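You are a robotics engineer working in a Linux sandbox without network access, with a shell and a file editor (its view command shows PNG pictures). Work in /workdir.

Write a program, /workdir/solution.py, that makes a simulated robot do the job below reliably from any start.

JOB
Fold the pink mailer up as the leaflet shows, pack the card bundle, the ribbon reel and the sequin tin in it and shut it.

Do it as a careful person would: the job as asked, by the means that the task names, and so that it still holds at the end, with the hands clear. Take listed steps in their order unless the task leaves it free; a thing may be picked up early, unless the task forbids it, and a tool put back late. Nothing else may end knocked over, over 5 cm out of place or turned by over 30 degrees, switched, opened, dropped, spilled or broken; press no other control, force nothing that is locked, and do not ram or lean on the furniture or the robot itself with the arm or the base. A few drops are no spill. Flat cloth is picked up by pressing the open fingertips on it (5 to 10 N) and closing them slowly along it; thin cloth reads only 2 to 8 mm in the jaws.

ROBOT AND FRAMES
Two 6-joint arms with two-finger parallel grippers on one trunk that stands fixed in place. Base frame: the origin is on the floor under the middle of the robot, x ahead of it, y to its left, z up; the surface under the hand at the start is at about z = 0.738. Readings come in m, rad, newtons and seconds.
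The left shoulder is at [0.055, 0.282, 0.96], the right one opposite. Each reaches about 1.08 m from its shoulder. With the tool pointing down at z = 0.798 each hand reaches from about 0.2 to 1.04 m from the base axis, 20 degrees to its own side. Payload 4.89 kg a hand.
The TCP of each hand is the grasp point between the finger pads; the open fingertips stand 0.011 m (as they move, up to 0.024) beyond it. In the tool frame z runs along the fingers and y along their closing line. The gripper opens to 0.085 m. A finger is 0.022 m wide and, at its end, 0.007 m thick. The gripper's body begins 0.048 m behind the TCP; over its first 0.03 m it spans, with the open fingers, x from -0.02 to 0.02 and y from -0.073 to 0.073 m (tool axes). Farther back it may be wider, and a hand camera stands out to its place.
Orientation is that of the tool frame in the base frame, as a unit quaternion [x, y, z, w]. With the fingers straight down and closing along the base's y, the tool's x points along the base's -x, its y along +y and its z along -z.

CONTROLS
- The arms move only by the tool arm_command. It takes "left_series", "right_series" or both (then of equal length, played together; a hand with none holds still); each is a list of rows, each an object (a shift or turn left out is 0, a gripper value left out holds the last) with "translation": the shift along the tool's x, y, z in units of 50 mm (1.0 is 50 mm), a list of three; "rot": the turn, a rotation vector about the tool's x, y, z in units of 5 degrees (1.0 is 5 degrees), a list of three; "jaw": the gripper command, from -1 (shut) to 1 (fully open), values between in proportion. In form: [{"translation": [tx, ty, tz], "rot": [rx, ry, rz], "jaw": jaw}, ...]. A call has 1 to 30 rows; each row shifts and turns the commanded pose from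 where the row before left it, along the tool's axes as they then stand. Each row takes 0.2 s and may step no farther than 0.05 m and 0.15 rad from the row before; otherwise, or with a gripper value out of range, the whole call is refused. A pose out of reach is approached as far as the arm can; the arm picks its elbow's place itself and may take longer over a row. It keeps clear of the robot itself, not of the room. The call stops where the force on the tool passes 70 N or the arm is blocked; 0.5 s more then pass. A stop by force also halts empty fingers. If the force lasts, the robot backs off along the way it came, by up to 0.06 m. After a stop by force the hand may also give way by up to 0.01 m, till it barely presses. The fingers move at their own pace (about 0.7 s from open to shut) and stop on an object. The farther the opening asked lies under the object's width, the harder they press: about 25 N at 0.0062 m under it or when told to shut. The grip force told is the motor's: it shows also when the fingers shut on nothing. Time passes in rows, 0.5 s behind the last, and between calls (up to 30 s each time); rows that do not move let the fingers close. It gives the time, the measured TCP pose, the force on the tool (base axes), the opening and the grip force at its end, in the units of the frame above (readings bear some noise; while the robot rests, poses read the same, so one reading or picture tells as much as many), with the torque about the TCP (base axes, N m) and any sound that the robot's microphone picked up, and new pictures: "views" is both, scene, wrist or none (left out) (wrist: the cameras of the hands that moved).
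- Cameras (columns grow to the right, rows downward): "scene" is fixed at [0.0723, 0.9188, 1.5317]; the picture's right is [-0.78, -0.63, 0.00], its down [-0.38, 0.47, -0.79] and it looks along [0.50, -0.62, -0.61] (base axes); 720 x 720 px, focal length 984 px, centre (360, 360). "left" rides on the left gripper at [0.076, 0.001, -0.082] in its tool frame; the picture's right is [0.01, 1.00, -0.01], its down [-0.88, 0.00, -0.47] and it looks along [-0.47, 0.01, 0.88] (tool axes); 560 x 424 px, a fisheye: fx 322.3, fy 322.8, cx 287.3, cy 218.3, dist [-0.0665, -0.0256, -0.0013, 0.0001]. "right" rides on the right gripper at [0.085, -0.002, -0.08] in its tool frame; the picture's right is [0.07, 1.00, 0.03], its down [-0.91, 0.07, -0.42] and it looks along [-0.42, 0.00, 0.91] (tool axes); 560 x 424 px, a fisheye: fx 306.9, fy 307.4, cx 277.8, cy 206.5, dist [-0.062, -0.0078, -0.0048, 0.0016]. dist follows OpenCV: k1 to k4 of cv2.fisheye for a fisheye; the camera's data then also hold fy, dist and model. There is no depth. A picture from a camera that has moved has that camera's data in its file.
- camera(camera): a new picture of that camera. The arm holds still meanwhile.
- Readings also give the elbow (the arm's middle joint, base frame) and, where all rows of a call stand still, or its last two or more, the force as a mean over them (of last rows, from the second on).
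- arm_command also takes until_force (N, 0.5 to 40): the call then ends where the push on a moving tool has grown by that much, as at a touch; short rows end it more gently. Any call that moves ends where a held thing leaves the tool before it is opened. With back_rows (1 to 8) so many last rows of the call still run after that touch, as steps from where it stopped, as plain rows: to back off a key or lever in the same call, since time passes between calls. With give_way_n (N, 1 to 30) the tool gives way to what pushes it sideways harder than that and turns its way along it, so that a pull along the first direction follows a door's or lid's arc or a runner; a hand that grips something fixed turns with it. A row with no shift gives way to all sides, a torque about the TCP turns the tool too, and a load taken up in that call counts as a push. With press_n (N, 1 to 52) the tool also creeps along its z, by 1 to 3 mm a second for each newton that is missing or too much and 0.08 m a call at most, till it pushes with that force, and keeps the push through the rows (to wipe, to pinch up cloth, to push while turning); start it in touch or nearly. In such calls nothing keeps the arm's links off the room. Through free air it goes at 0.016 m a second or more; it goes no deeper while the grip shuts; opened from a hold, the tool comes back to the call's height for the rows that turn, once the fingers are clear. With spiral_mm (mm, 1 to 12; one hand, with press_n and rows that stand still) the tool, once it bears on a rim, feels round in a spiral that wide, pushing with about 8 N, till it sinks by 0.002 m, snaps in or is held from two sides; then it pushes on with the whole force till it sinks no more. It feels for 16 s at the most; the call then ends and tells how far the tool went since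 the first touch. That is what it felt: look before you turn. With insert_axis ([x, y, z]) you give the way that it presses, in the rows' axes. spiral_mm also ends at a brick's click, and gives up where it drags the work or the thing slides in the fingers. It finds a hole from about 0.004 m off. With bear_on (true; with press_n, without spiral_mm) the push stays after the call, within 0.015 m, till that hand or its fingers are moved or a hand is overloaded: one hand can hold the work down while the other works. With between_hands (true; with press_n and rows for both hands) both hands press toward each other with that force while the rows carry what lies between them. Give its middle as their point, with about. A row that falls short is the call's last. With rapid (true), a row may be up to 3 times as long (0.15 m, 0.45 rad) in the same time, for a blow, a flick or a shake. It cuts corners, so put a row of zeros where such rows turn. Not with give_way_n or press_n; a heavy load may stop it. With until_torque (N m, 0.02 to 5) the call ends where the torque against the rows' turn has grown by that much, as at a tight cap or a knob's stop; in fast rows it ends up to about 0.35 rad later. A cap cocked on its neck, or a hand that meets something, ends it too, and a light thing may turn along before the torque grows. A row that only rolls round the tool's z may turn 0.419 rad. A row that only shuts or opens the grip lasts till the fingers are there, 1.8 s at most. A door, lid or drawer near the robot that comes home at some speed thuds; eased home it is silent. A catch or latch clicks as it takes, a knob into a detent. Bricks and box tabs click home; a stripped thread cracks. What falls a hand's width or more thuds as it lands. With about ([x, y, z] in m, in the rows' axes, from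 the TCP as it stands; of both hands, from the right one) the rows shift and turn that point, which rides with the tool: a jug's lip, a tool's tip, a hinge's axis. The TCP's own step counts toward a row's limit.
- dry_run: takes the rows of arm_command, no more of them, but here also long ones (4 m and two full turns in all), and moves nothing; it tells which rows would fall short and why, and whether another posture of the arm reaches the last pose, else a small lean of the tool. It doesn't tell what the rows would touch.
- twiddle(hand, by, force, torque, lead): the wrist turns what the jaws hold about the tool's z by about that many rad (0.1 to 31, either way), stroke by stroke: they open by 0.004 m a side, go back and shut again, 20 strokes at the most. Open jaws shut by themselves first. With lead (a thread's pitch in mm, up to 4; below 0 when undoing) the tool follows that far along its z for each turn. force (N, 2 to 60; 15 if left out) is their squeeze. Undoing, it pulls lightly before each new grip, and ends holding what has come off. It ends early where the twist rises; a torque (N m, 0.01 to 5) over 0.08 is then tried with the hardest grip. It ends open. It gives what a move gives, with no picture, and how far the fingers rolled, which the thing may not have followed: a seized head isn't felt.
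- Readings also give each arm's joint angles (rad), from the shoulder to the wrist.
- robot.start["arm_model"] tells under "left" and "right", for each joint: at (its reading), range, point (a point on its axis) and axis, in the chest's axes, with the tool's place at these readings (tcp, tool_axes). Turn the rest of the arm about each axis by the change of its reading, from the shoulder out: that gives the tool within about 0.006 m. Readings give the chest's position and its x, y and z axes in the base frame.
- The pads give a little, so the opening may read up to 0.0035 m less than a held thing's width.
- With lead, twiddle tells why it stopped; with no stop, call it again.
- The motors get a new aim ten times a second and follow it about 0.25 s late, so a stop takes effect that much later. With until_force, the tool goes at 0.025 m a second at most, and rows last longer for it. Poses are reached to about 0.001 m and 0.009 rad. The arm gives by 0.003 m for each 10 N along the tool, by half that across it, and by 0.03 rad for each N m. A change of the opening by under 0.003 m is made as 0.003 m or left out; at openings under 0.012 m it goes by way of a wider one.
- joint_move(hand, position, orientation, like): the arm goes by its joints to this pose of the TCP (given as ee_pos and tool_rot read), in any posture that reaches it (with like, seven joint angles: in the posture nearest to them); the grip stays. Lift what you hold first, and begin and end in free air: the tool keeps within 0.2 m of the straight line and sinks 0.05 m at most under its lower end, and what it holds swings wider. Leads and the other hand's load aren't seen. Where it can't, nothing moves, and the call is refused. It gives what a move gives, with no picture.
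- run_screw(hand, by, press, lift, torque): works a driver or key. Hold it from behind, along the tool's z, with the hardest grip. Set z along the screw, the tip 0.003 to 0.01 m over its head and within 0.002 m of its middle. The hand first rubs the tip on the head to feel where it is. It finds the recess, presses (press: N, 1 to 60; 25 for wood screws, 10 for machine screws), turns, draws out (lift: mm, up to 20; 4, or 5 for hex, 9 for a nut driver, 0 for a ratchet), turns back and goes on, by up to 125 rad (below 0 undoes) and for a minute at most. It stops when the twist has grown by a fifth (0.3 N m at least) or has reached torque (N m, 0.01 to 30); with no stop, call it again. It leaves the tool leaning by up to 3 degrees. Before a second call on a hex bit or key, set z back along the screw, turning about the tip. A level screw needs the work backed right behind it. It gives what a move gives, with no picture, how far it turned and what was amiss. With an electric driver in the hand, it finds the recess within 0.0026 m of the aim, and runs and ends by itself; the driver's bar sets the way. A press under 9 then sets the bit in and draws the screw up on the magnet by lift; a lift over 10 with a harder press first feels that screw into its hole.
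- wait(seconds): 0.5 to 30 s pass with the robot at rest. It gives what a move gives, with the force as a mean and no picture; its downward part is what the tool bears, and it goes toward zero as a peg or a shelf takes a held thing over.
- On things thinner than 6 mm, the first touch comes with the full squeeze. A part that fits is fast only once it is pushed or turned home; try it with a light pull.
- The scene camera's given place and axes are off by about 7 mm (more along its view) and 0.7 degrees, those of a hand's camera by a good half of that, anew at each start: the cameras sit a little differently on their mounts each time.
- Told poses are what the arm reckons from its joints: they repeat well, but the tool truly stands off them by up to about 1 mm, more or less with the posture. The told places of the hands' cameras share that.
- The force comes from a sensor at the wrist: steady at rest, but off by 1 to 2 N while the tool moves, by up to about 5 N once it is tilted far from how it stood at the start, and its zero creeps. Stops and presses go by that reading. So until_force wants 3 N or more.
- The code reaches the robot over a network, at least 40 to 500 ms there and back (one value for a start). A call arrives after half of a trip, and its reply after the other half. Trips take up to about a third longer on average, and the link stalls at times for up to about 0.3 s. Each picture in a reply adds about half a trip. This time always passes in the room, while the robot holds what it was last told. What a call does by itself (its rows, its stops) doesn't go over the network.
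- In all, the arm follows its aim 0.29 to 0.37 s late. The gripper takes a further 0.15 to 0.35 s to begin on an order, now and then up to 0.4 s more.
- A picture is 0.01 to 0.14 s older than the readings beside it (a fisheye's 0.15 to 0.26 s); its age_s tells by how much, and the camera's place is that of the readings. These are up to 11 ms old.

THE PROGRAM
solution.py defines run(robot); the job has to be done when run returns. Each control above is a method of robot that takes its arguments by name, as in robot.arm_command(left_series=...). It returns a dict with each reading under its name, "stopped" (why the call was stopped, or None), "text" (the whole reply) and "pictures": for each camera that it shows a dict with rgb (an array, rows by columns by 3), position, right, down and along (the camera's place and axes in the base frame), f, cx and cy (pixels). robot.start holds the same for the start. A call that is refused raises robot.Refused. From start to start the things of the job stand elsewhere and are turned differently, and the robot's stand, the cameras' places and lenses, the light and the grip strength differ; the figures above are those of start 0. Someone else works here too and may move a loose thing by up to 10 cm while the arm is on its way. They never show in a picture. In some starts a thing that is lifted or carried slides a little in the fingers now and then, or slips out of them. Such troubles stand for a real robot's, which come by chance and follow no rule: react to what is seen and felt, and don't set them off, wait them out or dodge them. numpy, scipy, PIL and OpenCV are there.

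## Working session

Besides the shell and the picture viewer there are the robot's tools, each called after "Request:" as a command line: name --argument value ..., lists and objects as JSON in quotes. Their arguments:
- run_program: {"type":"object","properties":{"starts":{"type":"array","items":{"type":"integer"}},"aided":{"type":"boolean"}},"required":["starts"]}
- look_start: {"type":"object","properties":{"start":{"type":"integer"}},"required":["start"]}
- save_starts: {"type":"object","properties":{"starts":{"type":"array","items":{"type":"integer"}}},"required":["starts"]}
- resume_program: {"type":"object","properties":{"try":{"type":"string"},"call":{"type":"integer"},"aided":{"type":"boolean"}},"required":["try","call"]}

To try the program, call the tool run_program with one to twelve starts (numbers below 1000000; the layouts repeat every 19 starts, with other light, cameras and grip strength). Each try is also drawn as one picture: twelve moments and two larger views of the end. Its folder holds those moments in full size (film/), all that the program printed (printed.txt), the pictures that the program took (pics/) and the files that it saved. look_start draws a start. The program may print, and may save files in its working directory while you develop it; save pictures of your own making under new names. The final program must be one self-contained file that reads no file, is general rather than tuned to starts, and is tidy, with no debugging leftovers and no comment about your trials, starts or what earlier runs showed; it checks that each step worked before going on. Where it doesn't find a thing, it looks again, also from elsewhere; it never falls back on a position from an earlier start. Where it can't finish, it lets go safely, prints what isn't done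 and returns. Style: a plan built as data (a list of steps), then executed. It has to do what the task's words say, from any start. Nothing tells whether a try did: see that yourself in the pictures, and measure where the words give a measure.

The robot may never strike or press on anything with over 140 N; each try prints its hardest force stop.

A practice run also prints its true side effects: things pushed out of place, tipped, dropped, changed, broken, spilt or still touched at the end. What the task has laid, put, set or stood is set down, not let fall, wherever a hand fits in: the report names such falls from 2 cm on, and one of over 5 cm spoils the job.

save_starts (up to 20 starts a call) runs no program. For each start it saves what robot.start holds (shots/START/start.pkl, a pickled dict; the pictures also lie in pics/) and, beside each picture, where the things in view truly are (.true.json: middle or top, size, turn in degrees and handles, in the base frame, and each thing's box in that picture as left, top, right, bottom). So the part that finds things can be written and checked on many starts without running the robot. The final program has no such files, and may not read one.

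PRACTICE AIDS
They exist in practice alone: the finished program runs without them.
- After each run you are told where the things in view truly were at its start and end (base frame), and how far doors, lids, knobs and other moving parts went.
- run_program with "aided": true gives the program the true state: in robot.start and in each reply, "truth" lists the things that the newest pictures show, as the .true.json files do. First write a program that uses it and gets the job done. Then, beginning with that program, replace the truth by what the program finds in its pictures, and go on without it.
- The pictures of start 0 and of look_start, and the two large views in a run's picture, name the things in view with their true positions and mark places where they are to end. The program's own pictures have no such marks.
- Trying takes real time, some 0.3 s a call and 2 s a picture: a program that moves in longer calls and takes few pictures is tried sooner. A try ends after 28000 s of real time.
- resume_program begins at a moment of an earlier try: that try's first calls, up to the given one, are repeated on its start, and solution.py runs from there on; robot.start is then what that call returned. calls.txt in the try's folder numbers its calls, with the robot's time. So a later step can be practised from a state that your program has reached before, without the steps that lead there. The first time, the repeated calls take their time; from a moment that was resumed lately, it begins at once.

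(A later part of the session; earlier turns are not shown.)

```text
truly, parts that move: pink mailer back wall turns from 90 (shut) to 0 (open) degrees: -0 at the start, -0 to 134.6 on the way, 91 at the end; pink mailer lid turns from 90 (shut) to 0 (open) degrees: -0 at the start, -7.2 to 91.3 on the way, 91.3 at the end; pink mailer left back ear turns from 90 (shut) to 0 (open) degrees: 0 at the start, -0.5 to 155 on the way, 89.5 at the end; pink mailer right back ear turns from 90 (shut) to 0 (open) degrees: 0 at the start, -0.5 to 158 on the way, 89.5 at the end; pink mailer left outer wall turns from 90 (shut) to 0 (open) degrees: -0 at the start, -0 to 93.4 on the way, 89.6 at the end; pink mailer left lid wing turns from 90 (shut) to 0 (open) degrees: 0 at the start, -0.4 to 162.9 on the way, 95.9 at the end; pink mailer right outer wall turns from 90 (shut) to 0 (open) degrees: -0 at the start, -0 to 93.9 on the way, 89.6 at the end; pink mailer right lid wing turns from 90 (shut) to 0 (open) degrees: 0 at the start, -0.4 to 165.3 on the way, 97.4 at the end
The mailer is folded, packed and shut.

start 169: the program ran to its end; ended at 687 s after 231 calls; force stops 0; side effects: none; picture: runs/071_start169/film.png
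truly, at the start (base frame, m): pink mailer middle [0.65, 0.255, 0.746], turned -105.0 degrees; card bundle middle [0.633, -0.109, 0.758], turned -4.0 degrees; pink mailer inside top [0.655, 0.254, 0.747], turned -105.0 degrees; ribbon reel middle [0.704, -0.177, 0.758], turned -29.0 degrees; sequin tin middle [0.728, -0.243, 0.759], turned -137.0 degrees; pink mailer left front ear middle [0.59, 0.407, 0.746], turned to -0.0 degrees (shut 90.0, open 0.0); pink mailer front wall middle [0.555, 0.281, 0.746], turned to 0.0 degrees (shut 90.0, open 0.0); pink mailer left outer wall middle [0.687, 0.391, 0.746], turned to 0.0 degrees (shut 90.0, open 0.0); pink mailer left wall top middle [0.697, 0.428, 0.746], turned to 0.0 degrees (shut 90.0, open 0.0); pink mailer left inner wall middle [0.707, 0.465, 0.746], turned to 0.0 degrees (shut 90.0, open 0.0); pink mailer left back ear middle [0.779, 0.356, 0.746], turned to 0.0 degrees (shut 90.0, open 0.0); pink mailer back wall middle [0.746, 0.229, 0.746], turned to -0.0 degrees (shut 90.0, open 0.0); pink mailer right front ear middle [0.522, 0.154, 0.746], turned to -0.0 degrees (shut 90.0, open 0.0); gift board middle [0.686, -0.174, 0.747], turned 39.0 degrees; pink mailer right outer wall middle [0.614, 0.119, 0.746], turned to 0.0 degrees (shut 90.0, open 0.0); pink mailer right back ear middle [0.711, 0.103, 0.746], turned to 0.0 degrees (shut 90.0, open 0.0)
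truly, at the end (base frame, m): pink mailer right wall top middle [0.679, 0.178, 0.816], turned to 91.9 degrees (shut 90.0, open 0.0); pink mailer left wall top middle [0.635, 0.379, 0.816], turned to 93.7 degrees (shut 90.0, open 0.0); pink mailer right lid wing middle [0.678, 0.189, 0.787], turned to 94.3 degrees (shut 90.0, open 0.0); pink mailer right outer wall middle [0.68, 0.175, 0.781], turned to 89.6 degrees (shut 90.0, open 0.0); pink mailer right inner wall middle [0.678, 0.182, 0.781], turned to 87.5 degrees (shut 90.0, open 0.0); pink mailer left lid wing middle [0.639, 0.368, 0.787], turned to 96.0 degrees (shut 90.0, open 0.0); pink mailer left outer wall middle [0.634, 0.382, 0.781], turned to 89.6 degrees (shut 90.0, open 0.0); pink mailer left inner wall middle [0.636, 0.375, 0.781], turned to 85.7 degrees (shut 90.0, open 0.0); pink mailer lid middle [0.658, 0.279, 0.814], turned to 91.1 degrees (shut 90.0, open 0.0); pink mailer front wall middle [0.594, 0.265, 0.781], turned to 89.3 degrees (shut 90.0, open 0.0); pink mailer back wall middle [0.719, 0.292, 0.781], turned to 91.0 degrees (shut 90.0, open 0.0); gift board middle [0.686, -0.174, 0.747], turned 39.0 degrees; purple t-shirt middle [0.762, 0.765, 0.776], its own corners (two of the hem, then the upper outer ends) [[0.837, 0.79, 0.746], [0.77, 0.763, 0.746], [0.69, 0.848, 0.745], [0.834, 0.705, 0.745]], the middle of its top edge [0.675, 0.766, 0.749], 20% lying open
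truly, parts that move: pink mailer left front ear turns from 90 (shut) to 0 (open) degrees: -0 at the start, -0 to 150.7 on the way, 89.6 at the end; pink mailer front wall turns from 90 (shut) to 0 (open) degrees: 0 at the start, 0 to 131.5 on the way, 89.3 at the end; pink mailer left outer wall turns from 90 (shut) to 0 (open) degrees: 0 at the start, 0 to 93.1 on the way, 89.6 at the end; pink mailer left wall top turns from 90 (shut) to 0 (open) degrees: 0 at the start, 0 to 99.3 on the way, 93.7 at the end; pink mailer left inner wall turns from 90 (shut) to 0 (open) degrees: 0 at the start, 0 to 102.1 on the way, 85.7 at the end; pink mailer left back ear turns from 90 (shut) to 0 (open) degrees: 0 at the start, -1.9 to 153.7 on the way, 89.6 at the end; pink mailer back wall turns from 90 (shut) to 0 (open) degrees: -0 at the start, -0 to 135.8 on the way, 91 at the end; pink mailer right front ear turns from 90 (shut) to 0 (open) degrees: -0 at the start, -0 to 156.4 on the way, 89.6 at the end
The mailer is folded, packed and shut.

start 170: the program ran to its end; ended at 715 s after 221 calls; force stops 0; side effects: none; picture: runs/071_start170/film.png
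truly, at the start (base frame, m): pink mailer middle [0.514, 0.072, 0.741], turned -60.0 degrees; card bundle middle [0.381, -0.342, 0.754], turned 20.0 degrees; pink mailer inside top [0.518, 0.074, 0.743], turned -60.0 degrees; ribbon reel middle [0.481, -0.284, 0.755], turned 174.0 degrees; sequin tin middle [0.549, -0.317, 0.755], turned -80.0 degrees; spray bottle middle [0.6, -0.472, 0.875], turned -44.0 degrees; pink mailer right back ear middle [0.655, 0.02, 0.741], turned to 0.0 degrees (shut 90.0, open 0.0); pink mailer back wall middle [0.597, 0.121, 0.741], turned to -0.0 degrees (shut 90.0, open 0.0); pink mailer right lid wing middle [0.734, 0.076, 0.741], turned to 0.0 degrees (shut 90.0, open 0.0); pink mailer right outer wall middle [0.579, -0.039, 0.741], turned to -0.0 degrees (shut 90.0, open 0.0); pink mailer right wall top middle [0.599, -0.073, 0.741], turned to 0.0 degrees (shut 90.0, open 0.0); pink mailer lid middle [0.679, 0.169, 0.741], turned to -0.0 degrees (shut 90.0, open 0.0); pink mailer right inner wall middle [0.619, -0.106, 0.741], turned to 0.0 degrees (shut 90.0, open 0.0); pink mailer right front ear middle [0.491, -0.076, 0.741], turned to -0.0 degrees (shut 90.0, open 0.0); pink mailer tuck flap middle [0.757, 0.215, 0.741], turned to -0.0 degrees (shut 90.0, open 0.0); pink mailer left back ear middle [0.537, 0.221, 0.741], turned to 0.0 degrees (shut 90.0, open 0.0)
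truly, at the end (base frame, m): pink mailer right wall top middle [0.552, 0.058, 0.813], turned to 92.1 degrees (shut 90.0, open 0.0); pink mailer left wall top middle [0.523, 0.235, 0.813], turned to 93.6 degrees (shut 90.0, open 0.0); pink mailer right lid wing middle [0.551, 0.069, 0.784], turned to 95.9 degrees (shut 90.0, open 0.0); pink mailer right outer wall middle [0.552, 0.055, 0.777], turned to 89.6 degrees (shut 90.0, open 0.0); pink mailer right inner wall middle [0.551, 0.062, 0.777], turned to 87.3 degrees (shut 90.0, open 0.0); pink mailer left lid wing middle [0.526, 0.224, 0.784], turned to 97.3 degrees (shut 90.0, open 0.0); pink mailer left outer wall middle [0.523, 0.238, 0.777], turned to 89.6 degrees (shut 90.0, open 0.0); pink mailer left inner wall middle [0.524, 0.231, 0.777], turned to 85.8 degrees (shut 90.0, open 0.0); pink mailer lid middle [0.538, 0.147, 0.811], turned to 91.3 degrees (shut 90.0, open 0.0); pink mailer front wall middle [0.477, 0.137, 0.777], turned to 89.4 degrees (shut 90.0, open 0.0); pink mailer tuck flap middle [0.48, 0.137, 0.776], turned to 88.4 degrees (shut 90.0, open 0.0); pink mailer back wall middle [0.596, 0.156, 0.777], turned to 91.0 degrees (shut 90.0, open 0.0); gift board middle [0.462, -0.313, 0.743], turned 100.0 degrees; leaflet middle [0.939, -0.053, 0.872], turned -93.0 degrees
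truly, parts that move: pink mailer right back ear turns from 90 (shut) to 0 (open) degrees: 0 at the start, -1.2 to 156.4 on the way, 89.5 at the end; pink mailer back wall turns from 90 (shut) to 0 (open) degrees: -0 at the start, -0 to 135.1 on the way, 91 at the end; pink mailer right lid wing turns from 90 (shut) to 0 (open) degrees: 0 at the start, -0.6 to 164.5 on the way, 95.9 at the end; pink mailer right outer wall turns from 90 (shut) to 0 (open) degrees: -0 at the start, -0 to 93.2 on the way, 89.6 at the end; pink mailer right wall top turns from 90 (shut) to 0 (open) degrees: 0 at the start, 0 to 99.3 on the way, 92.1 at the end; pink mailer lid turns from 90 (shut) to 0 (open) degrees: -0 at the start, -5.4 to 91.3 on the way, 91.3 at the end; pink mailer right inner wall turns from 90 (shut) to 0 (open) degrees: 0 at the start, 0 to 105 on the way, 87.3 at the end; pink mailer right front ear turns from 90 (shut) to 0 (open) degrees: -0 at the start, -0 to 153.8 on the way, 89.5 at the end
The mailer is folded, packed and shut.

start 200: the program ran to its end; ended at 699 s after 240 calls; force stops 0; side effects: none; picture: runs/071_start200/film.png
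truly, at the start (base frame, m): pink mailer middle [0.436, 0.124, 0.751], turned -139.0 degrees; card bundle middle [0.562, -0.266, 0.764], turned -124.0 degrees; pink mailer inside top [0.439, 0.121, 0.753], turned -139.0 degrees; ribbon reel middle [0.472, -0.284, 0.763], turned -80.0 degrees; sequin tin middle [0.416, -0.243, 0.764], turned 75.0 degrees; pink mailer left inner wall middle [0.59, 0.257, 0.751], turned to 0.0 degrees (shut 90.0, open 0.0); pink mailer left wall top middle [0.563, 0.234, 0.751], turned to 0.0 degrees (shut 90.0, open 0.0); pink mailer left back ear middle [0.586, 0.139, 0.751], turned to 0.0 degrees (shut 90.0, open 0.0); pink mailer left outer wall middle [0.537, 0.211, 0.751], turned to -0.0 degrees (shut 90.0, open 0.0); pink mailer left lid wing middle [0.637, 0.065, 0.751], turned to 0.0 degrees (shut 90.0, open 0.0); leaflet middle [0.9, 0.041, 0.882], turned -98.0 degrees; mug middle [0.527, -0.47, 0.8], turned -4.0 degrees; gift board middle [0.496, -0.262, 0.753], turned -94.0 degrees; pink mailer left front ear middle [0.472, 0.271, 0.751], turned to -0.0 degrees (shut 90.0, open 0.0); pink mailer back wall middle [0.495, 0.057, 0.751], turned to -0.0 degrees (shut 90.0, open 0.0); purple t-shirt middle [0.783, 0.565, 0.782], its own corners (two of the hem, then the upper outer ends) [[0.862, 0.559, 0.751], [0.789, 0.561, 0.751], [0.748, 0.67, 0.751], [0.826, 0.482, 0.751]], the middle of its top edge [0.703, 0.599, 0.755], 20% lying open
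truly, at the end (base frame, m): pink mailer right wall top middle [0.568, 0.035, 0.815], turned to 92.5 degrees (shut 90.0, open 0.0); pink mailer left wall top middle [0.522, 0.225, 0.815], turned to 93.0 degrees (shut 90.0, open 0.0); pink mailer right lid wing middle [0.567, 0.045, 0.79], turned to 96.7 degrees (shut 90.0, open 0.0); pink mailer right outer wall middle [0.569, 0.031, 0.783], turned to 89.6 degrees (shut 90.0, open 0.0); pink mailer right inner wall middle [0.567, 0.038, 0.783], turned to 86.8 degrees (shut 90.0, open 0.0); pink mailer left lid wing middle [0.526, 0.215, 0.789], turned to 95.3 degrees (shut 90.0, open 0.0); pink mailer left outer wall middle [0.521, 0.228, 0.783], turned to 89.6 degrees (shut 90.0, open 0.0); pink mailer left inner wall middle [0.523, 0.221, 0.783], turned to 86.4 degrees (shut 90.0, open 0.0); pink mailer lid middle [0.545, 0.13, 0.813], turned to 91.3 degrees (shut 90.0, open 0.0); pink mailer front wall middle [0.489, 0.116, 0.783], turned to 89.3 degrees (shut 90.0, open 0.0); pink mailer back wall middle [0.6, 0.143, 0.783], turned to 91.1 degrees (shut 90.0, open 0.0); gift board middle [0.496, -0.262, 0.753], turned -94.0 degrees; leaflet middle [0.9, 0.041, 0.882], turned -98.0 degrees
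truly, parts that move: pink mailer left inner wall turns from 90 (shut) to 0 (open) degrees: 0 at the start, 0 to 108.4 on the way, 86.4 at the end; pink mailer left wall top turns from 90 (shut) to 0 (open) degrees: 0 at the start, 0 to 99.4 on the way, 93 at the end; pink mailer left back ear turns from 90 (shut) to 0 (open) degrees: 0 at the start, -0.9 to 154.5 on the way, 89.5 at the end; pink mailer left outer wall turns from 90 (shut) to 0 (open) degrees: -0 at the start, -0 to 93 on the way, 89.6 at the end; pink mailer left lid wing turns from 90 (shut) to 0 (open) degrees: 0 at the start, -0.6 to 161.8 on the way, 95.3 at the end; pink mailer left front ear turns from 90 (shut) to 0 (open) degrees: -0 at the start, -0 to 149.4 on the way, 89.5 at the end; pink mailer back wall turns from 90 (shut) to 0 (open) degrees: -0 at the start, -0 to 134.9 on the way, 91.1 at the end; pink mailer right lid wing turns from 90 (shut) to 0 (open) degrees: 0 at the start, -0.2 to 164.1 on the way, 96.7 at the end
Could not pack the ribbon reel: the ribbon reel is not in the jaws
The mailer is folded, packed and shut.

start 201: the program ran to its end; ended at 721 s after 237 calls; force stops 0; side effects: none; picture: runs/071_start201/film.png
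truly, at the start (base frame, m): pink mailer middle [0.531, 0.099, 0.748], turned -157.0 degrees; card bundle middle [0.615, -0.301, 0.761], turned 137.0 degrees; pink mailer inside top [0.533, 0.095, 0.75], turned -157.0 degrees; ribbon reel middle [0.518, -0.309, 0.762], turned 140.0 degrees; sequin tin middle [0.455, -0.292, 0.761], turned -78.0 degrees; gift board middle [0.539, -0.309, 0.75], turned -85.0 degrees; succulent middle [0.611, -0.535, 0.797], turned 69.0 degrees; spray bottle middle [0.774, -0.518, 0.882], turned 46.0 degrees; pink mailer back wall middle [0.57, 0.006, 0.748], turned to -0.0 degrees (shut 90.0, open 0.0); pink mailer front wall middle [0.493, 0.192, 0.748], turned to 0.0 degrees (shut 90.0, open 0.0); pink mailer left outer wall middle [0.661, 0.153, 0.748], turned to 0.0 degrees (shut 90.0, open 0.0); pink mailer left back ear middle [0.689, 0.058, 0.748], turned to 0.0 degrees (shut 90.0, open 0.0); pink mailer tuck flap middle [0.644, -0.172, 0.748], turned to -0.0 degrees (shut 90.0, open 0.0); pink mailer right outer wall middle [0.402, 0.045, 0.748], turned to -0.0 degrees (shut 90.0, open 0.0); pink mailer right back ear middle [0.449, -0.042, 0.748], turned to 0.0 degrees (shut 90.0, open 0.0); pink mailer left wall top middle [0.697, 0.168, 0.748], turned to 0.0 degrees (shut 90.0, open 0.0)
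truly, at the end (base frame, m): pink mailer right wall top middle [0.577, 0.062, 0.819], turned to 92.4 degrees (shut 90.0, open 0.0); pink mailer left wall top middle [0.532, 0.26, 0.819], turned to 94.2 degrees (shut 90.0, open 0.0); pink mailer right lid wing middle [0.575, 0.073, 0.791], turned to 95.6 degrees (shut 90.0, open 0.0); pink mailer right outer wall middle [0.578, 0.059, 0.784], turned to 89.6 degrees (shut 90.0, open 0.0); pink mailer right inner wall middle [0.576, 0.066, 0.784], turned to 87.0 degrees (shut 90.0, open 0.0); pink mailer left lid wing middle [0.536, 0.249, 0.791], turned to 96.7 degrees (shut 90.0, open 0.0); pink mailer left outer wall middle [0.532, 0.263, 0.784], turned to 89.6 degrees (shut 90.0, open 0.0); pink mailer left inner wall middle [0.533, 0.256, 0.784], turned to 85.2 degrees (shut 90.0, open 0.0); pink mailer lid middle [0.555, 0.161, 0.817], turned to 91.0 degrees (shut 90.0, open 0.0); pink mailer front wall middle [0.491, 0.147, 0.784], turned to 89.3 degrees (shut 90.0, open 0.0); pink mailer back wall middle [0.617, 0.175, 0.784], turned to 91.1 degrees (shut 90.0, open 0.0); gift board middle [0.539, -0.309, 0.75], turned -85.0 degrees
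truly, parts that move: pink mailer back wall turns from 90 (shut) to 0 (open) degrees: -0 at the start, -0 to 135.6 on the way, 91.1 at the end; pink mailer front wall turns from 90 (shut) to 0 (open) degrees: 0 at the start, 0 to 133.4 on the way, 89.3 at the end; pink mailer left outer wall turns from 90 (shut) to 0 (open) degrees: 0 at the start, 0 to 93.8 on the way, 89.6 at the end; pink mailer left back ear turns from 90 (shut) to 0 (open) degrees: 0 at the start, -1.7 to 155.2 on the way, 89.6 at the end; pink mailer tuck flap turns from 90 (shut) to 0 (open) degrees: -0 at the start, -0.2 to 112.7 on the way, 88.6 at the end; pink mailer right outer wall turns from 90 (shut) to 0 (open) degrees: -0 at the start, -0 to 93.7 on the way, 89.6 at the end; pink mailer right back ear turns from 90 (shut) to 0 (open) degrees: 0 at the start, -1.7 to 157.6 on the way, 89.6 at the end; pink mailer left wall top turns from 90 (shut) to 0 (open) degrees: 0 at the start, 0 to 99.4 on the way, 94.2 at the end
The mailer is folded, packed and shut.
```

View /workdir/runs/071_start163/film.png

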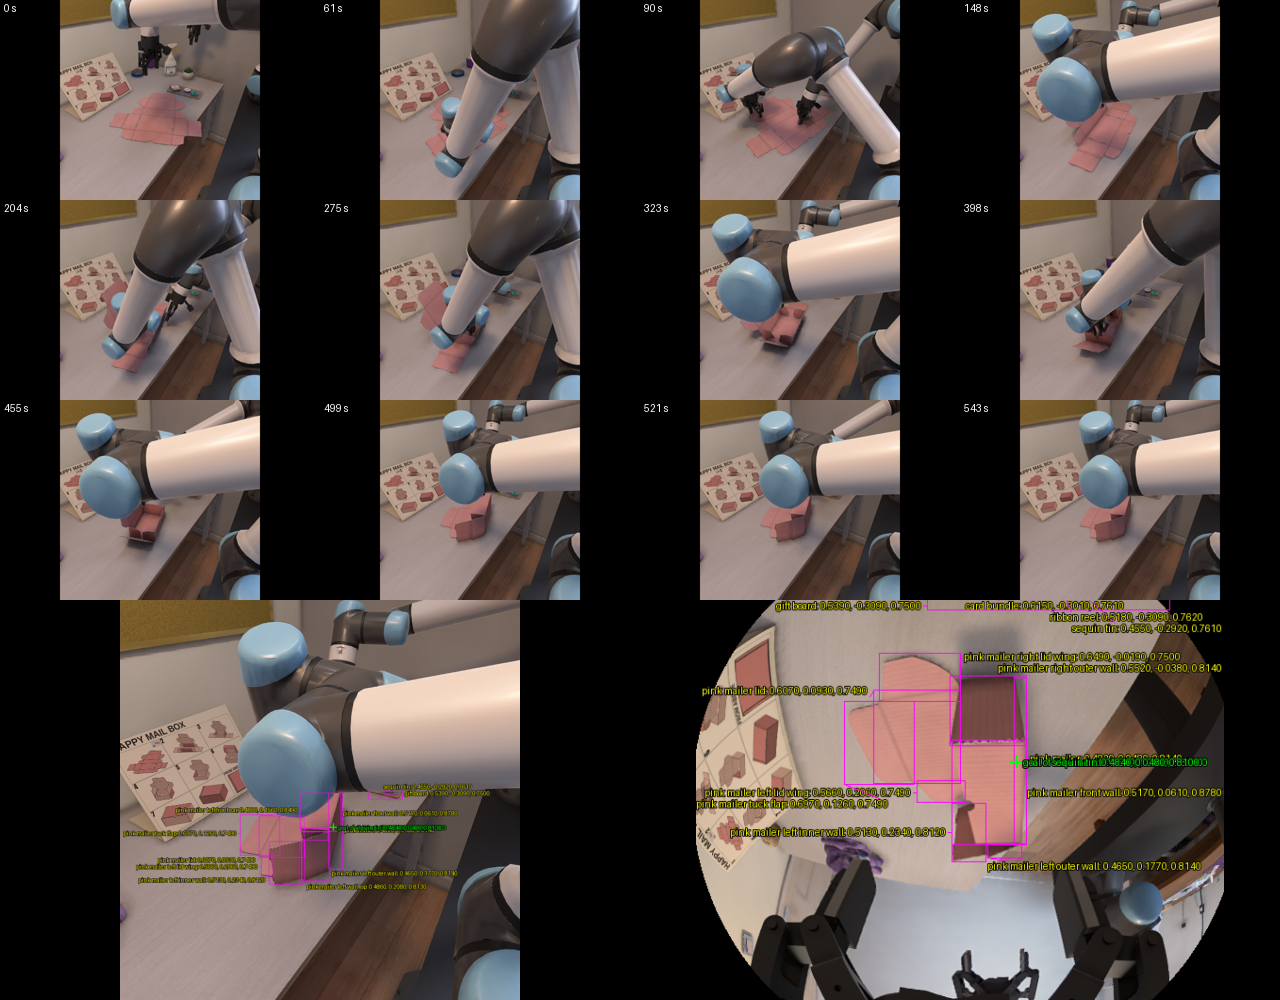

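```bash
cd /workdir && sed -n '120,175p' runs/071_start163/calls.txt | cut -c1-260; ls runs/071_start163/pics | grep png | tail -30 | tr '\n' ' '
```

```text
120 378.4 s arm_command
121 379.8 s arm_command
122 381.2 s arm_command
123 382.2 s arm_command
124 386.4 s arm_command
125 392.0 s arm_command
126 395.6 s arm_command
127 398.4 s arm_command
128 400.7 s arm_command
129 401.9 s arm_command
130 404.3 s arm_command
131 406.6 s arm_command
132 408.1 s arm_command
133 410.0 s arm_command
134 412.5 s arm_command
135 414.9 s arm_command
136 415.9 s arm_command
137 420.3 s arm_command
138 426.7 s arm_command
139 428.4 s arm_command
140 430.0 s arm_command
141 434.2 s arm_command
142 439.6 s arm_command
143 441.1 s arm_command
144 442.5 s arm_command
145 444.1 s arm_command
146 448.5 s arm_command
147 455.3 s arm_command
148 457.0 s arm_command
149 458.6 s arm_command
150 463.2 s arm_command
151 466.6 s arm_command
152 468.4 s arm_command
153 469.8 s arm_command
154 472.1 s arm_command
155 476.5 s arm_command
156 483.8 s arm_command
157 490.5 s arm_command
158 492.2 s arm_command
159 493.3 s arm_command
160 494.3 s arm_command
161 498.8 s arm_command
162 505.6 s arm_command
163 512.4 s arm_command
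164 521.2 s arm_command
165 523.4 s arm_command
166 524.8 s arm_command
167 529.2 s arm_command
168 536.0 s arm_command
169 542.7 s arm_command
170_right.png 170_scene.png 178_left.png 178_right.png 178_scene.png 179_left.png 179_right.png 179_scene.png 180_right.png 180_scene.png 184_left.png 184_right.png 184_scene.png 185_left.png 185_right.png 185_scene.png 186_left.png 186_right.png 186_scene.png 187_right.png 187_scene.png 190_left.png 190_right.png 190_scene.png 191_left.png 191_right.png 191_scene.png 192_left.png 192_right.png 192_scene.png 
```

```bash
cd /workdir && cat src/e_fold.py
```

```text
# --------------------------------------------------------- the tray's folds

OVERFOLD = 133      # a crease keeps only some of its fold, so walls are folded this far
SETTING_TIME = 6    # and held there for this many seconds


def prise_up(job, side, wall, holding, last, squeeze):
    """Lifts a wall by a cut edge to the angle last. holding(mailer, side, angle) is the hand's pose on the way.

    A flat wall follows by friction alone, so the finger first pushes on the edge with the force squeeze.
    """
    arms, mailer = job.arms, job.mailer
    panel, edge, normal = cut_edge(mailer, wall, side)
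    outward, clear = mailer.axes @ normal, max(0, mailer.folded(panel, edge)[2] - 0.025)
    first = np.degrees(np.arcsin(clear / (abs(edge[0]) - mailer.width / 2)))
    path = [holding(mailer, side, angle) for angle in first + np.linspace(0, 1, 22) ** 2 * (last - first)]
    foot, offset = path[0].shifted(outward * 0.007), -outward * 0.006
    approach(job, {side: foot.shifted(UP * 0.006)}, 0.04)
    if not clear:
        foot = arms.aim[side] if arms.feel(side, -UP * 0.01, 3) else foot
        arms.press(side, -outward, squeeze, [foot.shifted(-UP * 0.001)], 0.003, rest=10)
        offset = foot.at - path[0].at
    arms.move({side: [pose.shifted(offset) for pose in path[1:]]}, step=0.02)
    arms.resync(side)


def pushing(mailer, panel, point, angle, axes):
    """The pose in which shut fingertips, behind a point of a panel, hold it at this angle."""
    inward = mailer.placing(panel, {panel: angle})[0] @ UP
    corner = axes @ (np.tanh(4 * inward @ axes) * [PAD_HALF, PAD_THICK, 0])
    return mailer.pose(mailer.folded(panel, point, {panel: angle}) - corner, axes)


def lifting(mailer, wall, point, angle, lean):
    """The pose in which shut fingers that lean outward have their narrow face under a point of a wall."""
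    out = mailer.hinge(wall)[2]
    axes = tool_axes(out, out, lean)
    return mailer.pose(mailer.folded(wall, point, {wall: angle}) + axes[:, 0] * PAD_HALF, axes)


def cut_edge(mailer, wall, side):
    """Where a long wall is lifted: a panel, a point on its edge, and that edge's normal."""
    if wall == FRONT:
        return FRONT, np.array([-mailer.width / 2 - mailer.height, side * (NOTCH + 0.009), 0]), -U
    tip, root = mailer.outline(("wing", side))[-2:] * (1, 1, 0)
    return ("wing", side), root + 0.62 * (tip - root), unit(np.cross(tip - root, side * UP))


def wing_lift(mailer, side, angle):
    """The pose in which the outer one of two open fingers holds the back wall at this angle by the lid's wing.

    One corner of the fingertip takes the edge off the table. The hand rolls about that corner till
    the other one reaches well below the edge, and turns so that this one takes over.
    """
    _, edge, normal = cut_edge(mailer, BACK, side)
    slant, opening = abs(heading(normal)), 0.07
    roll, yaw = np.interp(angle, (0, 0.7, 4), (0, 2, 22)), np.interp(angle, (4, 8, 50, 85), (slant - 6, slant + 2, slant, 10))
    axes = turn(UP, side * yaw) @ turn(V, 4) @ tool_axes(-side * V, side * V, roll)
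    touch = axes @ (-PAD_HALF, -side * opening / 2, -2 * PAD_HALF * np.tan(np.radians(roll)))
    return mailer.pose(mailer.folded(BACK, edge, {BACK: angle}) - touch, axes, opening)


def front_lift(mailer, side, angle):
    """The pose in which shut fingers hold the front wall at this angle. They change corners as in wing_lift."""
    edge = cut_edge(mailer, FRONT, side)[1]
    roll, yaw = np.interp(angle, (0, 1.5, 5.5), (0, 2, 16)), np.interp(angle, (4, 7.5), (6, -2))
    lean, aside = np.interp(angle, (18, 50), (0, 20)), np.interp(angle, (45, 80), (0, 0.015))
    axes = turn(UP, side * yaw) @ turn(-V, lean) @ tool_axes(-U, side * V, roll)
    bite = np.interp(angle, (1, 5, 45, 80), (0, 0.0015, 0.0015, 0.22 * mailer.height))
    point = edge + (bite, side * aside, 0)
    return mailer.pose(mailer.folded(FRONT, point, {FRONT: angle}) + axes @ (PAD_HALF, side * PAD_THICK, 0), axes)


def wing_grip(mailer, side, angle):
    """The pose of a hand that has a flat wing in its jaws, with the back wall at this angle."""
    point = [mailer.lid_line + 0.53 * mailer.width, side * (mailer.wing_line + mailer.wing_depth - 0.041), BOARD / 2]
    axes = turn(-V, angle - 90) @ tool_axes(-side * V, side * V, 50)
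    return mailer.pose(mailer.folded(BACK, point, {BACK: angle}), axes)


def share_back_wall(job):
    """The hand that raises the back wall, the pose in which the other one holds the floor, and the room to spare."""
    arms, mailer, choices = job.arms, job.mailer, []
    for side in HAND:
        poses = [wing_lift(mailer, side, angle) for angle in (0, 30, 60, 90)]
        spare = room(job, side, poses + [wing_grip(mailer, side, OVERFOLD + 4)])
        spot = np.array([-0.02, -side * 0.03, BOARD + 0.006])
        home = mailer.axes.T @ arms.homeward(-side, mailer.world(spot))
        for way, lean in product((home, unit(home - side * V)), (20, 5)):
            hold = mailer.pose(spot, tool_axes(way, way, lean))
            gaps = [arms.gap({side: pose, -side: hold}) for pose in poses]
            gaps.append(arms.gap({side: standby(job, side), -side: hold.shifted(UP * 0.1)}))
            choices.append((side, hold, min(spare, arms.slack(-side, [hold]), min(gaps) - 0.01)))
    return max(choices, key=lambda choice: choice[2])


def raise_back_wall(job):
    arms, mailer = job.arms, job.mailer
    side, hold, _ = share_back_wall(job)
    approach(job, {-side: hold})
    arms.bear_down(-side, 36)
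    prise_up(job, side, BACK, wing_lift, 85, 9.5)
    arms.move({side: [wing_grip(mailer, side, 90).shifted(mailer.axes @ U * -0.02).opened(0.05)]}, step=0.01)
    pinch(job, side, wing_grip(mailer, side, 90), "the lid's wing")
    mailer.folds[BACK] = 90
    arms.travel({-side: [arms.aim[-side].backed(0.05), standby(job, -side)]})
    arms.move({side: [wing_grip(mailer, side, angle) for angle in np.linspace(90, OVERFOLD + 4, 7)[1:]]})
    arms.wait(SETTING_TIME)
    arms.move({side: [wing_grip(mailer, side, angle) for angle in np.linspace(OVERFOLD, 78, 8)]})
    arms.set_jaws(side, 0.06)


def raise_front_wall(job):
    arms, mailer, side = job.arms, job.mailer, -job.near
    spot = [mailer.width / 2 - 0.037, -side * 0.01, BOARD + 0.01]
    farthest = min(OVERFOLD - 2, 90 + np.degrees(np.arcsin(min(1, (mailer.width - 0.076) / mailer.height))))
    approach(job, {-side: mailer.pose(spot, tool_axes(-side * V, -side * V, 27))})
    arms.bear_down(-side, 41)
    prise_up(job, side, FRONT, front_lift, 70, 4 * mailer.length / mailer.height)
    over = [front_lift(mailer, side, angle) for angle in np.linspace(70, farthest, 7)]
    arms.move({side: over[1:]}, step=0.012)
    arms.wait(SETTING_TIME)
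    arms.travel({side: over[::-2] + [over[0].shifted(mailer.axes @ U * -0.01)]}, step=0.03)


def ear_sweep(mailer, ear):
    """The poses in which a fingertip swings an ear in, well past square, keeping clear of the lid's wing."""
    kind, side = ear
    end, dodges = (1, (20, 20, 28)) if kind == "back ear" else (-1, (15, 5, -5))
    point = [end * (mailer.width / 2 + mailer.height - 0.033), side * (mailer.ear_line + mailer.ear_length - 0.014), 0]
    poses = []
    for angle in (-35, 0, 25, 50, 75, 100, 120, 140, 160):
        dodge, lean = (np.interp(angle, (0, 100, 150), values) for values in (dodges, (47, 47, 30)))
        axes = turn(-end * V, dodge) @ tool_axes(toward(side * 120), side * V, lean)
        poses.append(pushing(mailer, ear, point, angle, axes))
    return poses


def before_ear(mailer, ear):
    """The pose from which a fingertip comes in behind an ear."""
    return ear_sweep(mailer, ear)[0].shifted(mailer.axes @ (0, ear[1] * 0.05, 0.025))


def bracing(mailer, side):
    """The pose of a hand just over the floor, with its linkage spread to keep the long walls from passing upright."""
    return mailer.pose([0, side * 0.03, BOARD + 0.009], tool_axes(side * V, side * V, 15), mailer.width + 0.008 - 2 * HEEL)


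def fold_ears(job, side):
    arms, mailer = job.arms, job.mailer
    ears = [("back ear", side), ("front ear", side)]
    beside = mailer.pose([0, side * (mailer.length / 2 + 0.1), mailer.height], tool_axes(toward(side * 120), side * V, 40))
    approach(job, {-side: bracing(mailer, -side), side: beside})
    arms.bear_down(-side, 30)
    for ear in ears:
        if mailer.folds.get(ear, 0) < 80:
            sweep = ear_sweep(mailer, ear)
            arms.travel({side: [beside, before_ear(mailer, ear), sweep[0]]})
            arms.move({side: sweep[1:]}, step=0.015)
            arms.wait(SETTING_TIME / 2)
            arms.move({side: sweep[-2:-6:-1]}, step=0.03)
            mailer.folds[ear] = 88
            arms.travel({side: [sweep[-5].backed(0.06)]})


def front_grip(mailer, side, angle):
    """The pose of a hand that has the front wall in its jaws at this angle."""
    spot = mailer.folded(FRONT, [-mailer.width / 2 - mailer.height + 0.032, side * 0.04, BOARD / 2], {FRONT: angle})
    return mailer.pose(spot, turn(V, angle - 90) @ tool_axes(side * V, side * V, 10))


def raise_side_wall(job, side):
    """The other hand tips the mailer by its front wall, so that a fingertip gets under the side panel."""
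    arms, mailer = job.arms, job.mailer
    wall, out = ("outer", side), side * V

    def under(angle, inset):
        return lifting(mailer, wall, out * (mailer.side_end - inset), angle, 35)

    *grips, grip = (front_grip(mailer, -side, angle) for angle in np.linspace(mailer.folds[FRONT], 77, 4))
    approach(job, {-side: grips[0].opened(0.06), side: under(6.5, -0.02)})
    pinch(job, -side, grips[0], "the front wall")
    pivot, tilt = mailer.world(-out * mailer.roll_line), turn(mailer.axes @ U, side * 5.5)
    arms.move({-side: [*grips, grip, Pose(pivot + tilt @ (grip.at - pivot), tilt @ grip.axes)]}, step=0.006)
    arms.move({side: [under(9, 0.012)]}, step=0.015)
    arms.move({side: [under(angle, 0.018) for angle in (20, 35, 50, 65, 80, 92, 102)],
               -side: [arms.aim[-side], grip]}, step=0.015)
    arms.wait(SETTING_TIME / 2)
    arms.move({side: [under(75, 0.018), under(48, 0.015), under(40, -0.03)]}, step=0.03)
    arms.set_jaws(-side, 0.03)


def square_walls(job, side):
    """Fingertips on like spots of the two ears of this side draw the long walls upright, and keep them so."""
    arms, mailer = job.arms, job.mailer
    spot = np.array([mailer.width / 2 + mailer.height - 0.012, side * (mailer.ear_line + 0.8 * mailer.ear_length), 0])
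    front, back = mailer.folded(("front ear", side), spot * (-1, 1, 1))[0], mailer.folded(("back ear", side), spot)[0]
    middle, span = (front + back) / 2, min(OPEN, back - front - PAD_THICK)
    approach(job, {side: mailer.pose([middle, side * mailer.ear_line, mailer.height + 0.016], tool_axes(side * V), span)}, 0.07)
    arms.press(side, -UP, 10, [], 0.002, rest=6)
    for opening, share in zip(np.linspace(span, 0.028, 5)[1:], (0.6, 0.4, 0, 0)):
        arms.press(side, -UP, 10, [arms.aim[side].shifted(mailer.axes @ U * -middle * share).opened(opening)], 0.002, rest=4)
    arms.press(side, -UP, 18, [], 0.002, rest=6)
    if mailer.local(arms.tip(side))[2] < mailer.height - 0.03 or arms.opening(side) > 0.045:
        raise Failed("the fingertips missed the ears")
    # The ears now stand on the floor, and the walls lean in too far for a rim to fit between them.
    arms.resync(side)
    level = arms.aim[side].at[2] + 0.04 * mailer.width
    for _ in range(3):
        arms.move({side: [arms.aim[side].shifted(UP * (level - arms.pose(side).at[2]))]}, step=0.002)


def rolling(mailer, side, angle):
    """The pose in which the inner one of two open fingers has a side wall rolled in by this angle in all."""
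    folds = {("outer", side): min(angle, 90), ("rim", side): np.clip(angle - 90, 0, 90),
             ("inner", side): max(angle - 180, 0)}
    reach = np.interp(angle, (190, 235), (0.04, min(mailer.height - 0.011, 0.058)))
    back_of_finger = PAD_THICK * (angle <= 180)
    touch = mailer.folded(("inner", side), side * (mailer.roll_line + RIM + reach + back_of_finger) * V, folds)
    opening = 0.058 if angle <= 180 else mailer.length / 2 + 0.008 - side * touch[1]
    axes = turn(-V, 8) @ tool_axes(-U, side * V, max(0, 90 - angle) / 2)
    return mailer.pose(touch + side * axes[:, 1] * (back_of_finger + opening / 2) + UP * 0.0025, axes, opening)


def scooping(mailer, side, angle):
    """The pose in which the outer finger holds a side wall that is already creased at this angle, and the other is over it."""
    axes = turn(-V, 8) @ tool_axes(-U, side * V, np.interp(angle, (45, 90), (50, 35)))
    touch = mailer.folded(("outer", side), side * (mailer.roll_line - 0.015) * V, {("outer", side): angle})
    return mailer.pose(touch - side * axes[:, 1] * OPEN / 2, axes, OPEN)


def side_grip(mailer, side, depth):
    """The pose of a hand that has a double side wall this deep in its jaws."""
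    return mailer.pose([0, side * mailer.ear_line, mailer.height - depth], tool_axes(-U, -U, 8))


def roll_side_wall(job, side):
    arms, mailer = job.arms, job.mailer
    other_done = mailer.rolled(-side)
    if mailer.rolled(side):
        return
    if other_done:
        approach(job, {-side: side_grip(mailer, -side, 0.03).opened(0.03)})
        arms.set_jaws(-side, 0)
    else:
        square_walls(job, -side)
    mailer.folds.update({FRONT: 88, BACK: 88})
    if mailer.springy(("rim", side)):
        path = [scooping(mailer, side, angle) for angle in range(30, 91, 15)] + [rolling(mailer, side, 185)]
    else:
        path = [rolling(mailer, side, angle) for angle in range(30, 171, 20)]
    clicks = arms.clicks
    arms.travel({side: [path[0].backed(0.1).shifted(UP * 0.1), path[0].backed(0.1), path[0]]})
    arms.move({side: path[1:]}, step=0.01)
    mailer.folds.update({("outer", side): 52, ("rim", side): 35, ("inner", side): 70})
    if arms.move({side: [rolling(mailer, side, angle) for angle in range(185, 246, 15)]}, step=0.005, until_force=20):
        raise Failed("the side wall's rim is blocked")
    deep = side_grip(mailer, side, min(mailer.height - 0.012, 0.057))
    for _ in range(3):
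        arms.move({side: [deep]}, step=0.002, rest=4)
        arms.feel(side, -UP * 0.016, 26)
        if arms.clicks - clicks >= 2:
            break
        arms.move({side: [deep.opened(0.025)]}, step=0.004)
    over = side_grip(mailer, side, -0.012)
    arms.set_jaws(side, 0.03)
    arms.travel({side: [over.opened(0.03), over.shifted(mailer.axes @ V * -side * 0.002)]}, rest=3)
    arms.feel(side, -UP * 0.02, 8)
    arms.press(side, -UP, 42, [], 0.002, rest=8)
    arms.travel({side: [over.backed(0.02)]})
    if other_done:
        arms.set_jaws(-side, 0.03)
    if arms.clicks == clicks:
        raise Failed("the side wall's tabs did not click home")
    mailer.folds.update({FRONT: 90, BACK: 89, **{(kind, side): 90 for kind in ("front ear", "back ear", "rim", "inner")}})
```

```bash
cd /workdir && cat src/a_core.py
```

```text
"""Folds a roll-end mailer from its flat blank, packs three gifts in it and shuts it."""
import re
from contextlib import suppress
from dataclasses import dataclass, field, replace
from itertools import product
from typing import Callable, NamedTuple, Optional

import cv2
import numpy as np
from scipy import ndimage, signal
from scipy.optimize import least_squares
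from scipy.spatial.distance import cdist
from scipy.spatial.transform import Rotation

# Lengths are in metres, forces in newtons and angles in degrees.
# The mailer's frame lies on the table under the middle of its floor: U points
# from the front wall to the back wall and V to the left. A side is +1 (left) or -1.
U, V, UP = np.eye(3)
LEFT, RIGHT = 1, -1
HAND = {LEFT: "left", RIGHT: "right"}

OPEN = 0.085            # widest opening of the jaws
PAD_HALF = 0.011        # half the width of a finger
PAD_THICK = 0.007       # thickness of a fingertip
HEEL = 0.032            # how far a finger's linkage stands out behind its pad
CAMERA = (0.08, 0, -0.08)    # about where a hand's camera sits in its tool frame
TRUNK = 0.25            # the robot's trunk and shoulders end within this distance ahead
TABLE = 0.738           # about how high the table is
TRAY = 0.006            # thickness of the gifts' tray
BOARD = 0.0025          # thickness of the card
NOTCH = 0.011           # radius of the thumb notch in the front wall
RIM = 0.0066            # width of the strip on top of a double side wall


class Failed(Exception):
    """A step did not come out as it should."""


# ---------------------------------------------------------------- geometry

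def unit(vector):
    vector = np.asarray(vector, float)
    return vector / np.linalg.norm(vector)


def turn(axis, degrees):
    return Rotation.from_rotvec(unit(axis) * np.radians(degrees)).as_matrix()


def heading(vector):
    return float(np.degrees(np.arctan2(vector[1], vector[0])))


def toward(degrees):
    return turn(UP, degrees) @ U


def wrapped(degrees, period=360.0):
    return (degrees + period / 2) % period - period / 2


def tool_axes(camera_side, lean_to=U, lean=0.0):
    """Fingers down, the camera on the given side, and the wrist leant over toward lean_to."""
    x = unit(camera_side)
    upright = np.column_stack([x, np.cross(-UP, x), -UP])
    return turn(np.cross(UP, lean_to), lean) @ upright


def tilt_and_heading(axes):
    """The rotation vector that leans upright fingers to these axes, and the heading of the camera before that."""
    tilt = Rotation.align_vectors([axes[:, 2]], [-UP])[0]
    return tilt.as_rotvec(), heading(tilt.inv().apply(axes[:, 0]))


def tip_length(opening):
    """How far the fingertips stand beyond the TCP at this opening."""
    return np.sqrt(0.0575 ** 2 - (opening / 2 - 0.0056) ** 2) - 0.0331


class Pose(NamedTuple):
    """A place and axes of the TCP in the base frame, and the opening asked (None keeps it)."""
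    at: np.ndarray
    axes: np.ndarray
    opening: Optional[float] = None

    def shifted(self, by):
        return self._replace(at=self.at + by)

    def backed(self, distance):
        return self.shifted(-distance * self.axes[:, 2])

    def opened(self, opening):
        return self._replace(opening=opening)


def tip_pose(point, axes, opening=0.0):
    """The pose that has the middle between the fingertips at this point."""
    return Pose(np.asarray(point, float) - axes[:, 2] * tip_length(opening), axes, opening)


# -------------------------------------------------------------------- arms

class Arms:
    """Plays paths of poses as rows of arm_command, and keeps track of the commanded poses."""

    WRIST, LINK, OFFSET = 0.242, 0.100, 0.133    # TCP to wrist, wrist link, sideways offset
    BONE = 0.41                                  # length of the upper arm and of the forearm
    FOLDED, STRETCHED = 0.19, 0.805              # usable distances from shoulder to forearm's end
    CORE = 0.025                                 # an obstacle this near to the middle of a link is surely hit
    GIVE = 0.0004                                # how far the fingertips give sideways for each newton

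    def __init__(self, robot):
        self.robot = robot
        self.reply = robot.start
        self.clicks = 0
        self.obstacles = np.zeros((0, 3))    # points on the tall things that stand near the work
        self.aim = {side: self.pose(side) for side in HAND}
        chest = np.array(robot.start["chest position"])
        self.base = {side: chest + robot.start["arm_model"][name]["point"][0] for side, name in HAND.items()}

    def pose(self, side):
        name = HAND[side]
        return Pose(np.array(self.reply[name + "_ee_pos"]),
                    Rotation.from_quat(self.reply[name + "_tool_rot"]).as_matrix())

    def force(self, side):
        return np.array(self.reply[HAND[side] + "_ft_force"])

    def opening(self, side):
        return self.reply[HAND[side] + "_opening"]

    def gripping(self, side):
        return self.opening(side) > 0.0005 and self.reply[HAND[side] + "_finger_force"] > 5

    def tip(self, side):
        pose = self.pose(side)
        return pose.at + pose.axes[:, 2] * tip_length(self.opening(side))

    def homeward(self, side, point):
        """The level direction from a point to this arm's base."""
        return unit((self.base[side] - point) * [1, 1, 0])

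    def posture(self, side, pose):
        """Where the wrist's middle and the forearm's end are with the hand at this pose, and how far it is rolled."""
        wrist = pose.at - self.WRIST * pose.axes[:, 2]
        out = wrist - self.base[side]
        swing = np.degrees(np.arcsin(min(1.0, self.OFFSET / np.hypot(*out[:2]))))
        across = toward(heading(out) + side * swing + 90)
        link = -unit(np.cross(pose.axes[:, 2], across))
        return wrist, wrist + side * self.OFFSET * across + self.LINK * link, heading(link @ pose.axes)

    def slack(self, side, poses):
        """How much reach is to spare at the worst of these poses; below 0 it is out of reach."""
        spare = []
        for pose in poses:
            wrist, forearm, roll = self.posture(side, pose)
            span = np.linalg.norm(forearm - self.base[side])
            spare += [self.STRETCHED - span, span - self.FOLDED, (170 - abs(roll)) * 0.003,
                      np.hypot(*(wrist - self.base[side])[:2]) - self.FOLDED]
        return min(spare)

    def easiest(self, side, choices):
        """The first of these lists of poses that is well within reach and clear, or else the one that comes nearest."""
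        return max(choices, key=lambda poses: min(self.slack(side, poses), 0.02) + min(self.clearance(side, poses), 0.02) / 2)

    def within_reach(self, side, pose):
        """A pose in free air, shifted toward the arm's base or away from it as far as it takes to reach it."""
        home = self.homeward(side, pose.at)
        shifted = (pose.shifted(home * nearer) for nearer in sorted(np.arange(-0.06, 0.15, 0.005), key=abs))
        return next((each for each in shifted if self.slack(side, [each]) >= 0), pose)

    def links(self, side, pose):
        """Points along the middle of the wrist and the forearm."""
        wrist, forearm, _ = self.posture(side, pose)
        half = (forearm - self.base[side]) / 2
        rise = unit(np.cross(np.cross(half, UP), half)) * np.sqrt(max(0.0, self.BONE ** 2 - half @ half))
        return np.vstack([np.linspace(wrist, forearm, 4), np.linspace(forearm, forearm - half + rise, 7)])

    def bulk(self, side, pose):
        """The middles and radii of balls that cover the hand and the forearm."""
        arm, finger = self.links(side, pose), (pose.opening or 0.0) / 2
        hand = np.array([(0, 0, -0.1, 0.043), (0, 0, -0.16, 0.043), (*CAMERA, 0.03), (-0.045, 0, -0.12, 0.02)] + [
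            (0, way * y, z, radius) for way in (-1, 1)
            for y, z, radius in ((finger + 0.003, 0.008, 0.012), (finger + 0.016, -0.035, 0.02), (0.047, -0.07, 0.02))])
        return np.vstack([pose.at + hand[:, :3] @ pose.axes.T, arm]), np.append(hand[:, 3], np.full(len(arm), 0.055))

    def swept(self, side, poses):
        """As bulk, for all of these poses."""
        return map(np.concatenate, zip(*(self.bulk(side, pose) for pose in poses)))

    def clearance(self, side, poses):
        """How far an arm stays from the obstacles at these poses."""
        balls, radii = self.swept(side, poses)
        return (cdist(self.obstacles, balls) - radii).min(initial=np.inf)

    def gap(self, poses):
        """How far apart the two arms are at {side: pose}."""
        (left, left_radii), (right, right_radii) = (self.bulk(side, poses[side]) for side in HAND)
        return (np.linalg.norm(left[:, None] - right, axis=2) - left_radii[:, None] - right_radii).min()

    def resync(self, *sides):
        for side in sides:
            self.aim[side] = self.pose(side)

    def _leg(self, side, start, goal):
        """The place, tilt and heading at the start, and their change, with the wrist rolling the way that it can."""
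        first, last = (np.hstack([pose.at, *tilt_and_heading(pose.axes)]) for pose in (start, goal))
        change, roll = last - first, self.posture(side, goal)[2] - self.posture(side, start)[2]
        change[6] = roll + wrapped(change[6] - roll)
        return first, change

    def steps(self, paths, step):
        """Cuts paths into one pose a row. The hands reach the poses of the same number together."""
        steps = {side: [self.aim[side]] for side in paths}
        for index in range(max(map(len, paths.values()))):
            goals = {side: path[min(index, len(path) - 1)] for side, path in paths.items()}
            legs = {side: self._leg(side, steps[side][-1], goal) for side, goal in goals.items()}
            count = 1 + int(max(max(np.linalg.norm(change[:3]) / step,
                                    (np.linalg.norm(change[3:6]) + np.radians(abs(change[6]))) / 0.148)
                                for _, change in legs.values()))
            for side, (first, change) in legs.items():
                for state in np.linspace(first, first + change, count + 1)[1:]:
                    axes = Rotation.from_rotvec(state[3:6]).as_matrix() @ tool_axes(toward(state[6]))
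                    steps[side].append(Pose(state[:3], axes, goals[side].opening))
        return {side: poses[1:] for side, poses in steps.items()}

    def _row(self, side, goal):
        at, axes, _ = self.aim[side]
        row = {"translation": (axes.T @ (goal.at - at) / 0.05).tolist(),
               "rot": (Rotation.from_matrix(axes.T @ goal.axes).as_rotvec(degrees=True) / 5).tolist()}
        if goal.opening is not None:
            row["jaw"] = float(np.clip(2 * goal.opening / OPEN - 1, -1, 1))
        self.aim[side] = goal.opened(None)
        return row

    def _take(self, reply):
        self.reply = reply
        self.clicks += reply["text"].count("click")

    def move(self, paths, step=0.045, rest=0, views=None, carrying=False, **options):
        """Moves the hands along {side: poses}, by at most step a row, and then rests for some rows.

        Gives True if until_force ended the move.
        """
        steps = {side: poses + (poses or [self.aim[side]])[-1:] * rest
                 for side, poses in self.steps(paths, step).items()}
        links = np.vstack([self.links(side, pose) for side, poses in steps.items() for pose in poses])
        if (cdist(self.obstacles, links) < self.CORE).any():
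            raise Failed("something stands in the arm's way")
        total = max(map(len, steps.values()))
        for first in range(0, total, 30):
            series = {HAND[side] + "_series": [self._row(side, pose) for pose in poses[first:first + 30]]
                      for side, poses in steps.items()}
            if views and first + 30 >= total:
                series["views"] = views
            try:
                self._take(self.robot.arm_command(**series, **options))
            except self.robot.Refused as refusal:
                self.resync(*HAND)
                raise Failed(str(refusal)) from refusal
            stopped = self.reply["stopped"] or ("out of reach" in self.reply["text"] and "a pose was out of reach")
            if not stopped:
                continue
            self.resync(*HAND)
            if "until_force" in options and "as much as was asked" in stopped:
                return True
            if carrying or "left the tool" not in stopped:
                raise Failed(stopped)
            # Card that only lay against both fingers has come off them: go on.
            done = first + int(re.search(r"row (\d+)", stopped + " row 1").group(1)) - 1
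            remaining = {side: poses[min(done, total - 1):] for side, poses in steps.items()}
            return self.move(remaining, step * 1.01, 0, views, **options)
        return False

    def travel(self, paths, **options):
        """A move that ends in free air, where the readings tell the commanded poses anew."""
        self.move(paths, **options)
        self.resync(*paths)

    def feel(self, side, shift, force, step=0.002):
        """Moves a hand straight until it touches; gives whether it did."""
        return self.move({side: [self.aim[side].shifted(shift)]}, step=step, until_force=force)

    def press(self, side, way, force, path, step, **options):
        """Plays a path while the hand keeps up a push in the given direction."""
        self.move({side: path}, step=step, press_n=force, insert_axis=(self.aim[side].axes.T @ way).tolist(), **options)

    def bear_down(self, side, force):
        """Presses a hand straight down from just over the work, and leaves it pressing."""
        idle, path = self.force(side), []
        for _ in range(4):
            self.press(side, -UP, force, path, 0.002, rest=4, bear_on=True)
            self.resync(side)
            felt = self.force(side) - idle
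            if felt[2] > 0.7 * force and np.hypot(*felt[:2]) < 0.1 * force:
                return
            path = [self.aim[side].shifted(felt * [1, 1, 0] * self.GIVE)]
        if felt[2] < 0.7 * force:
            raise Failed("the holding hand found nothing to press on")

    def set_jaws(self, side, opening):
        self.move({side: [self.aim[side].opened(opening)]})

    def wait(self, seconds):
        self._take(self.robot.wait(seconds=seconds))
```

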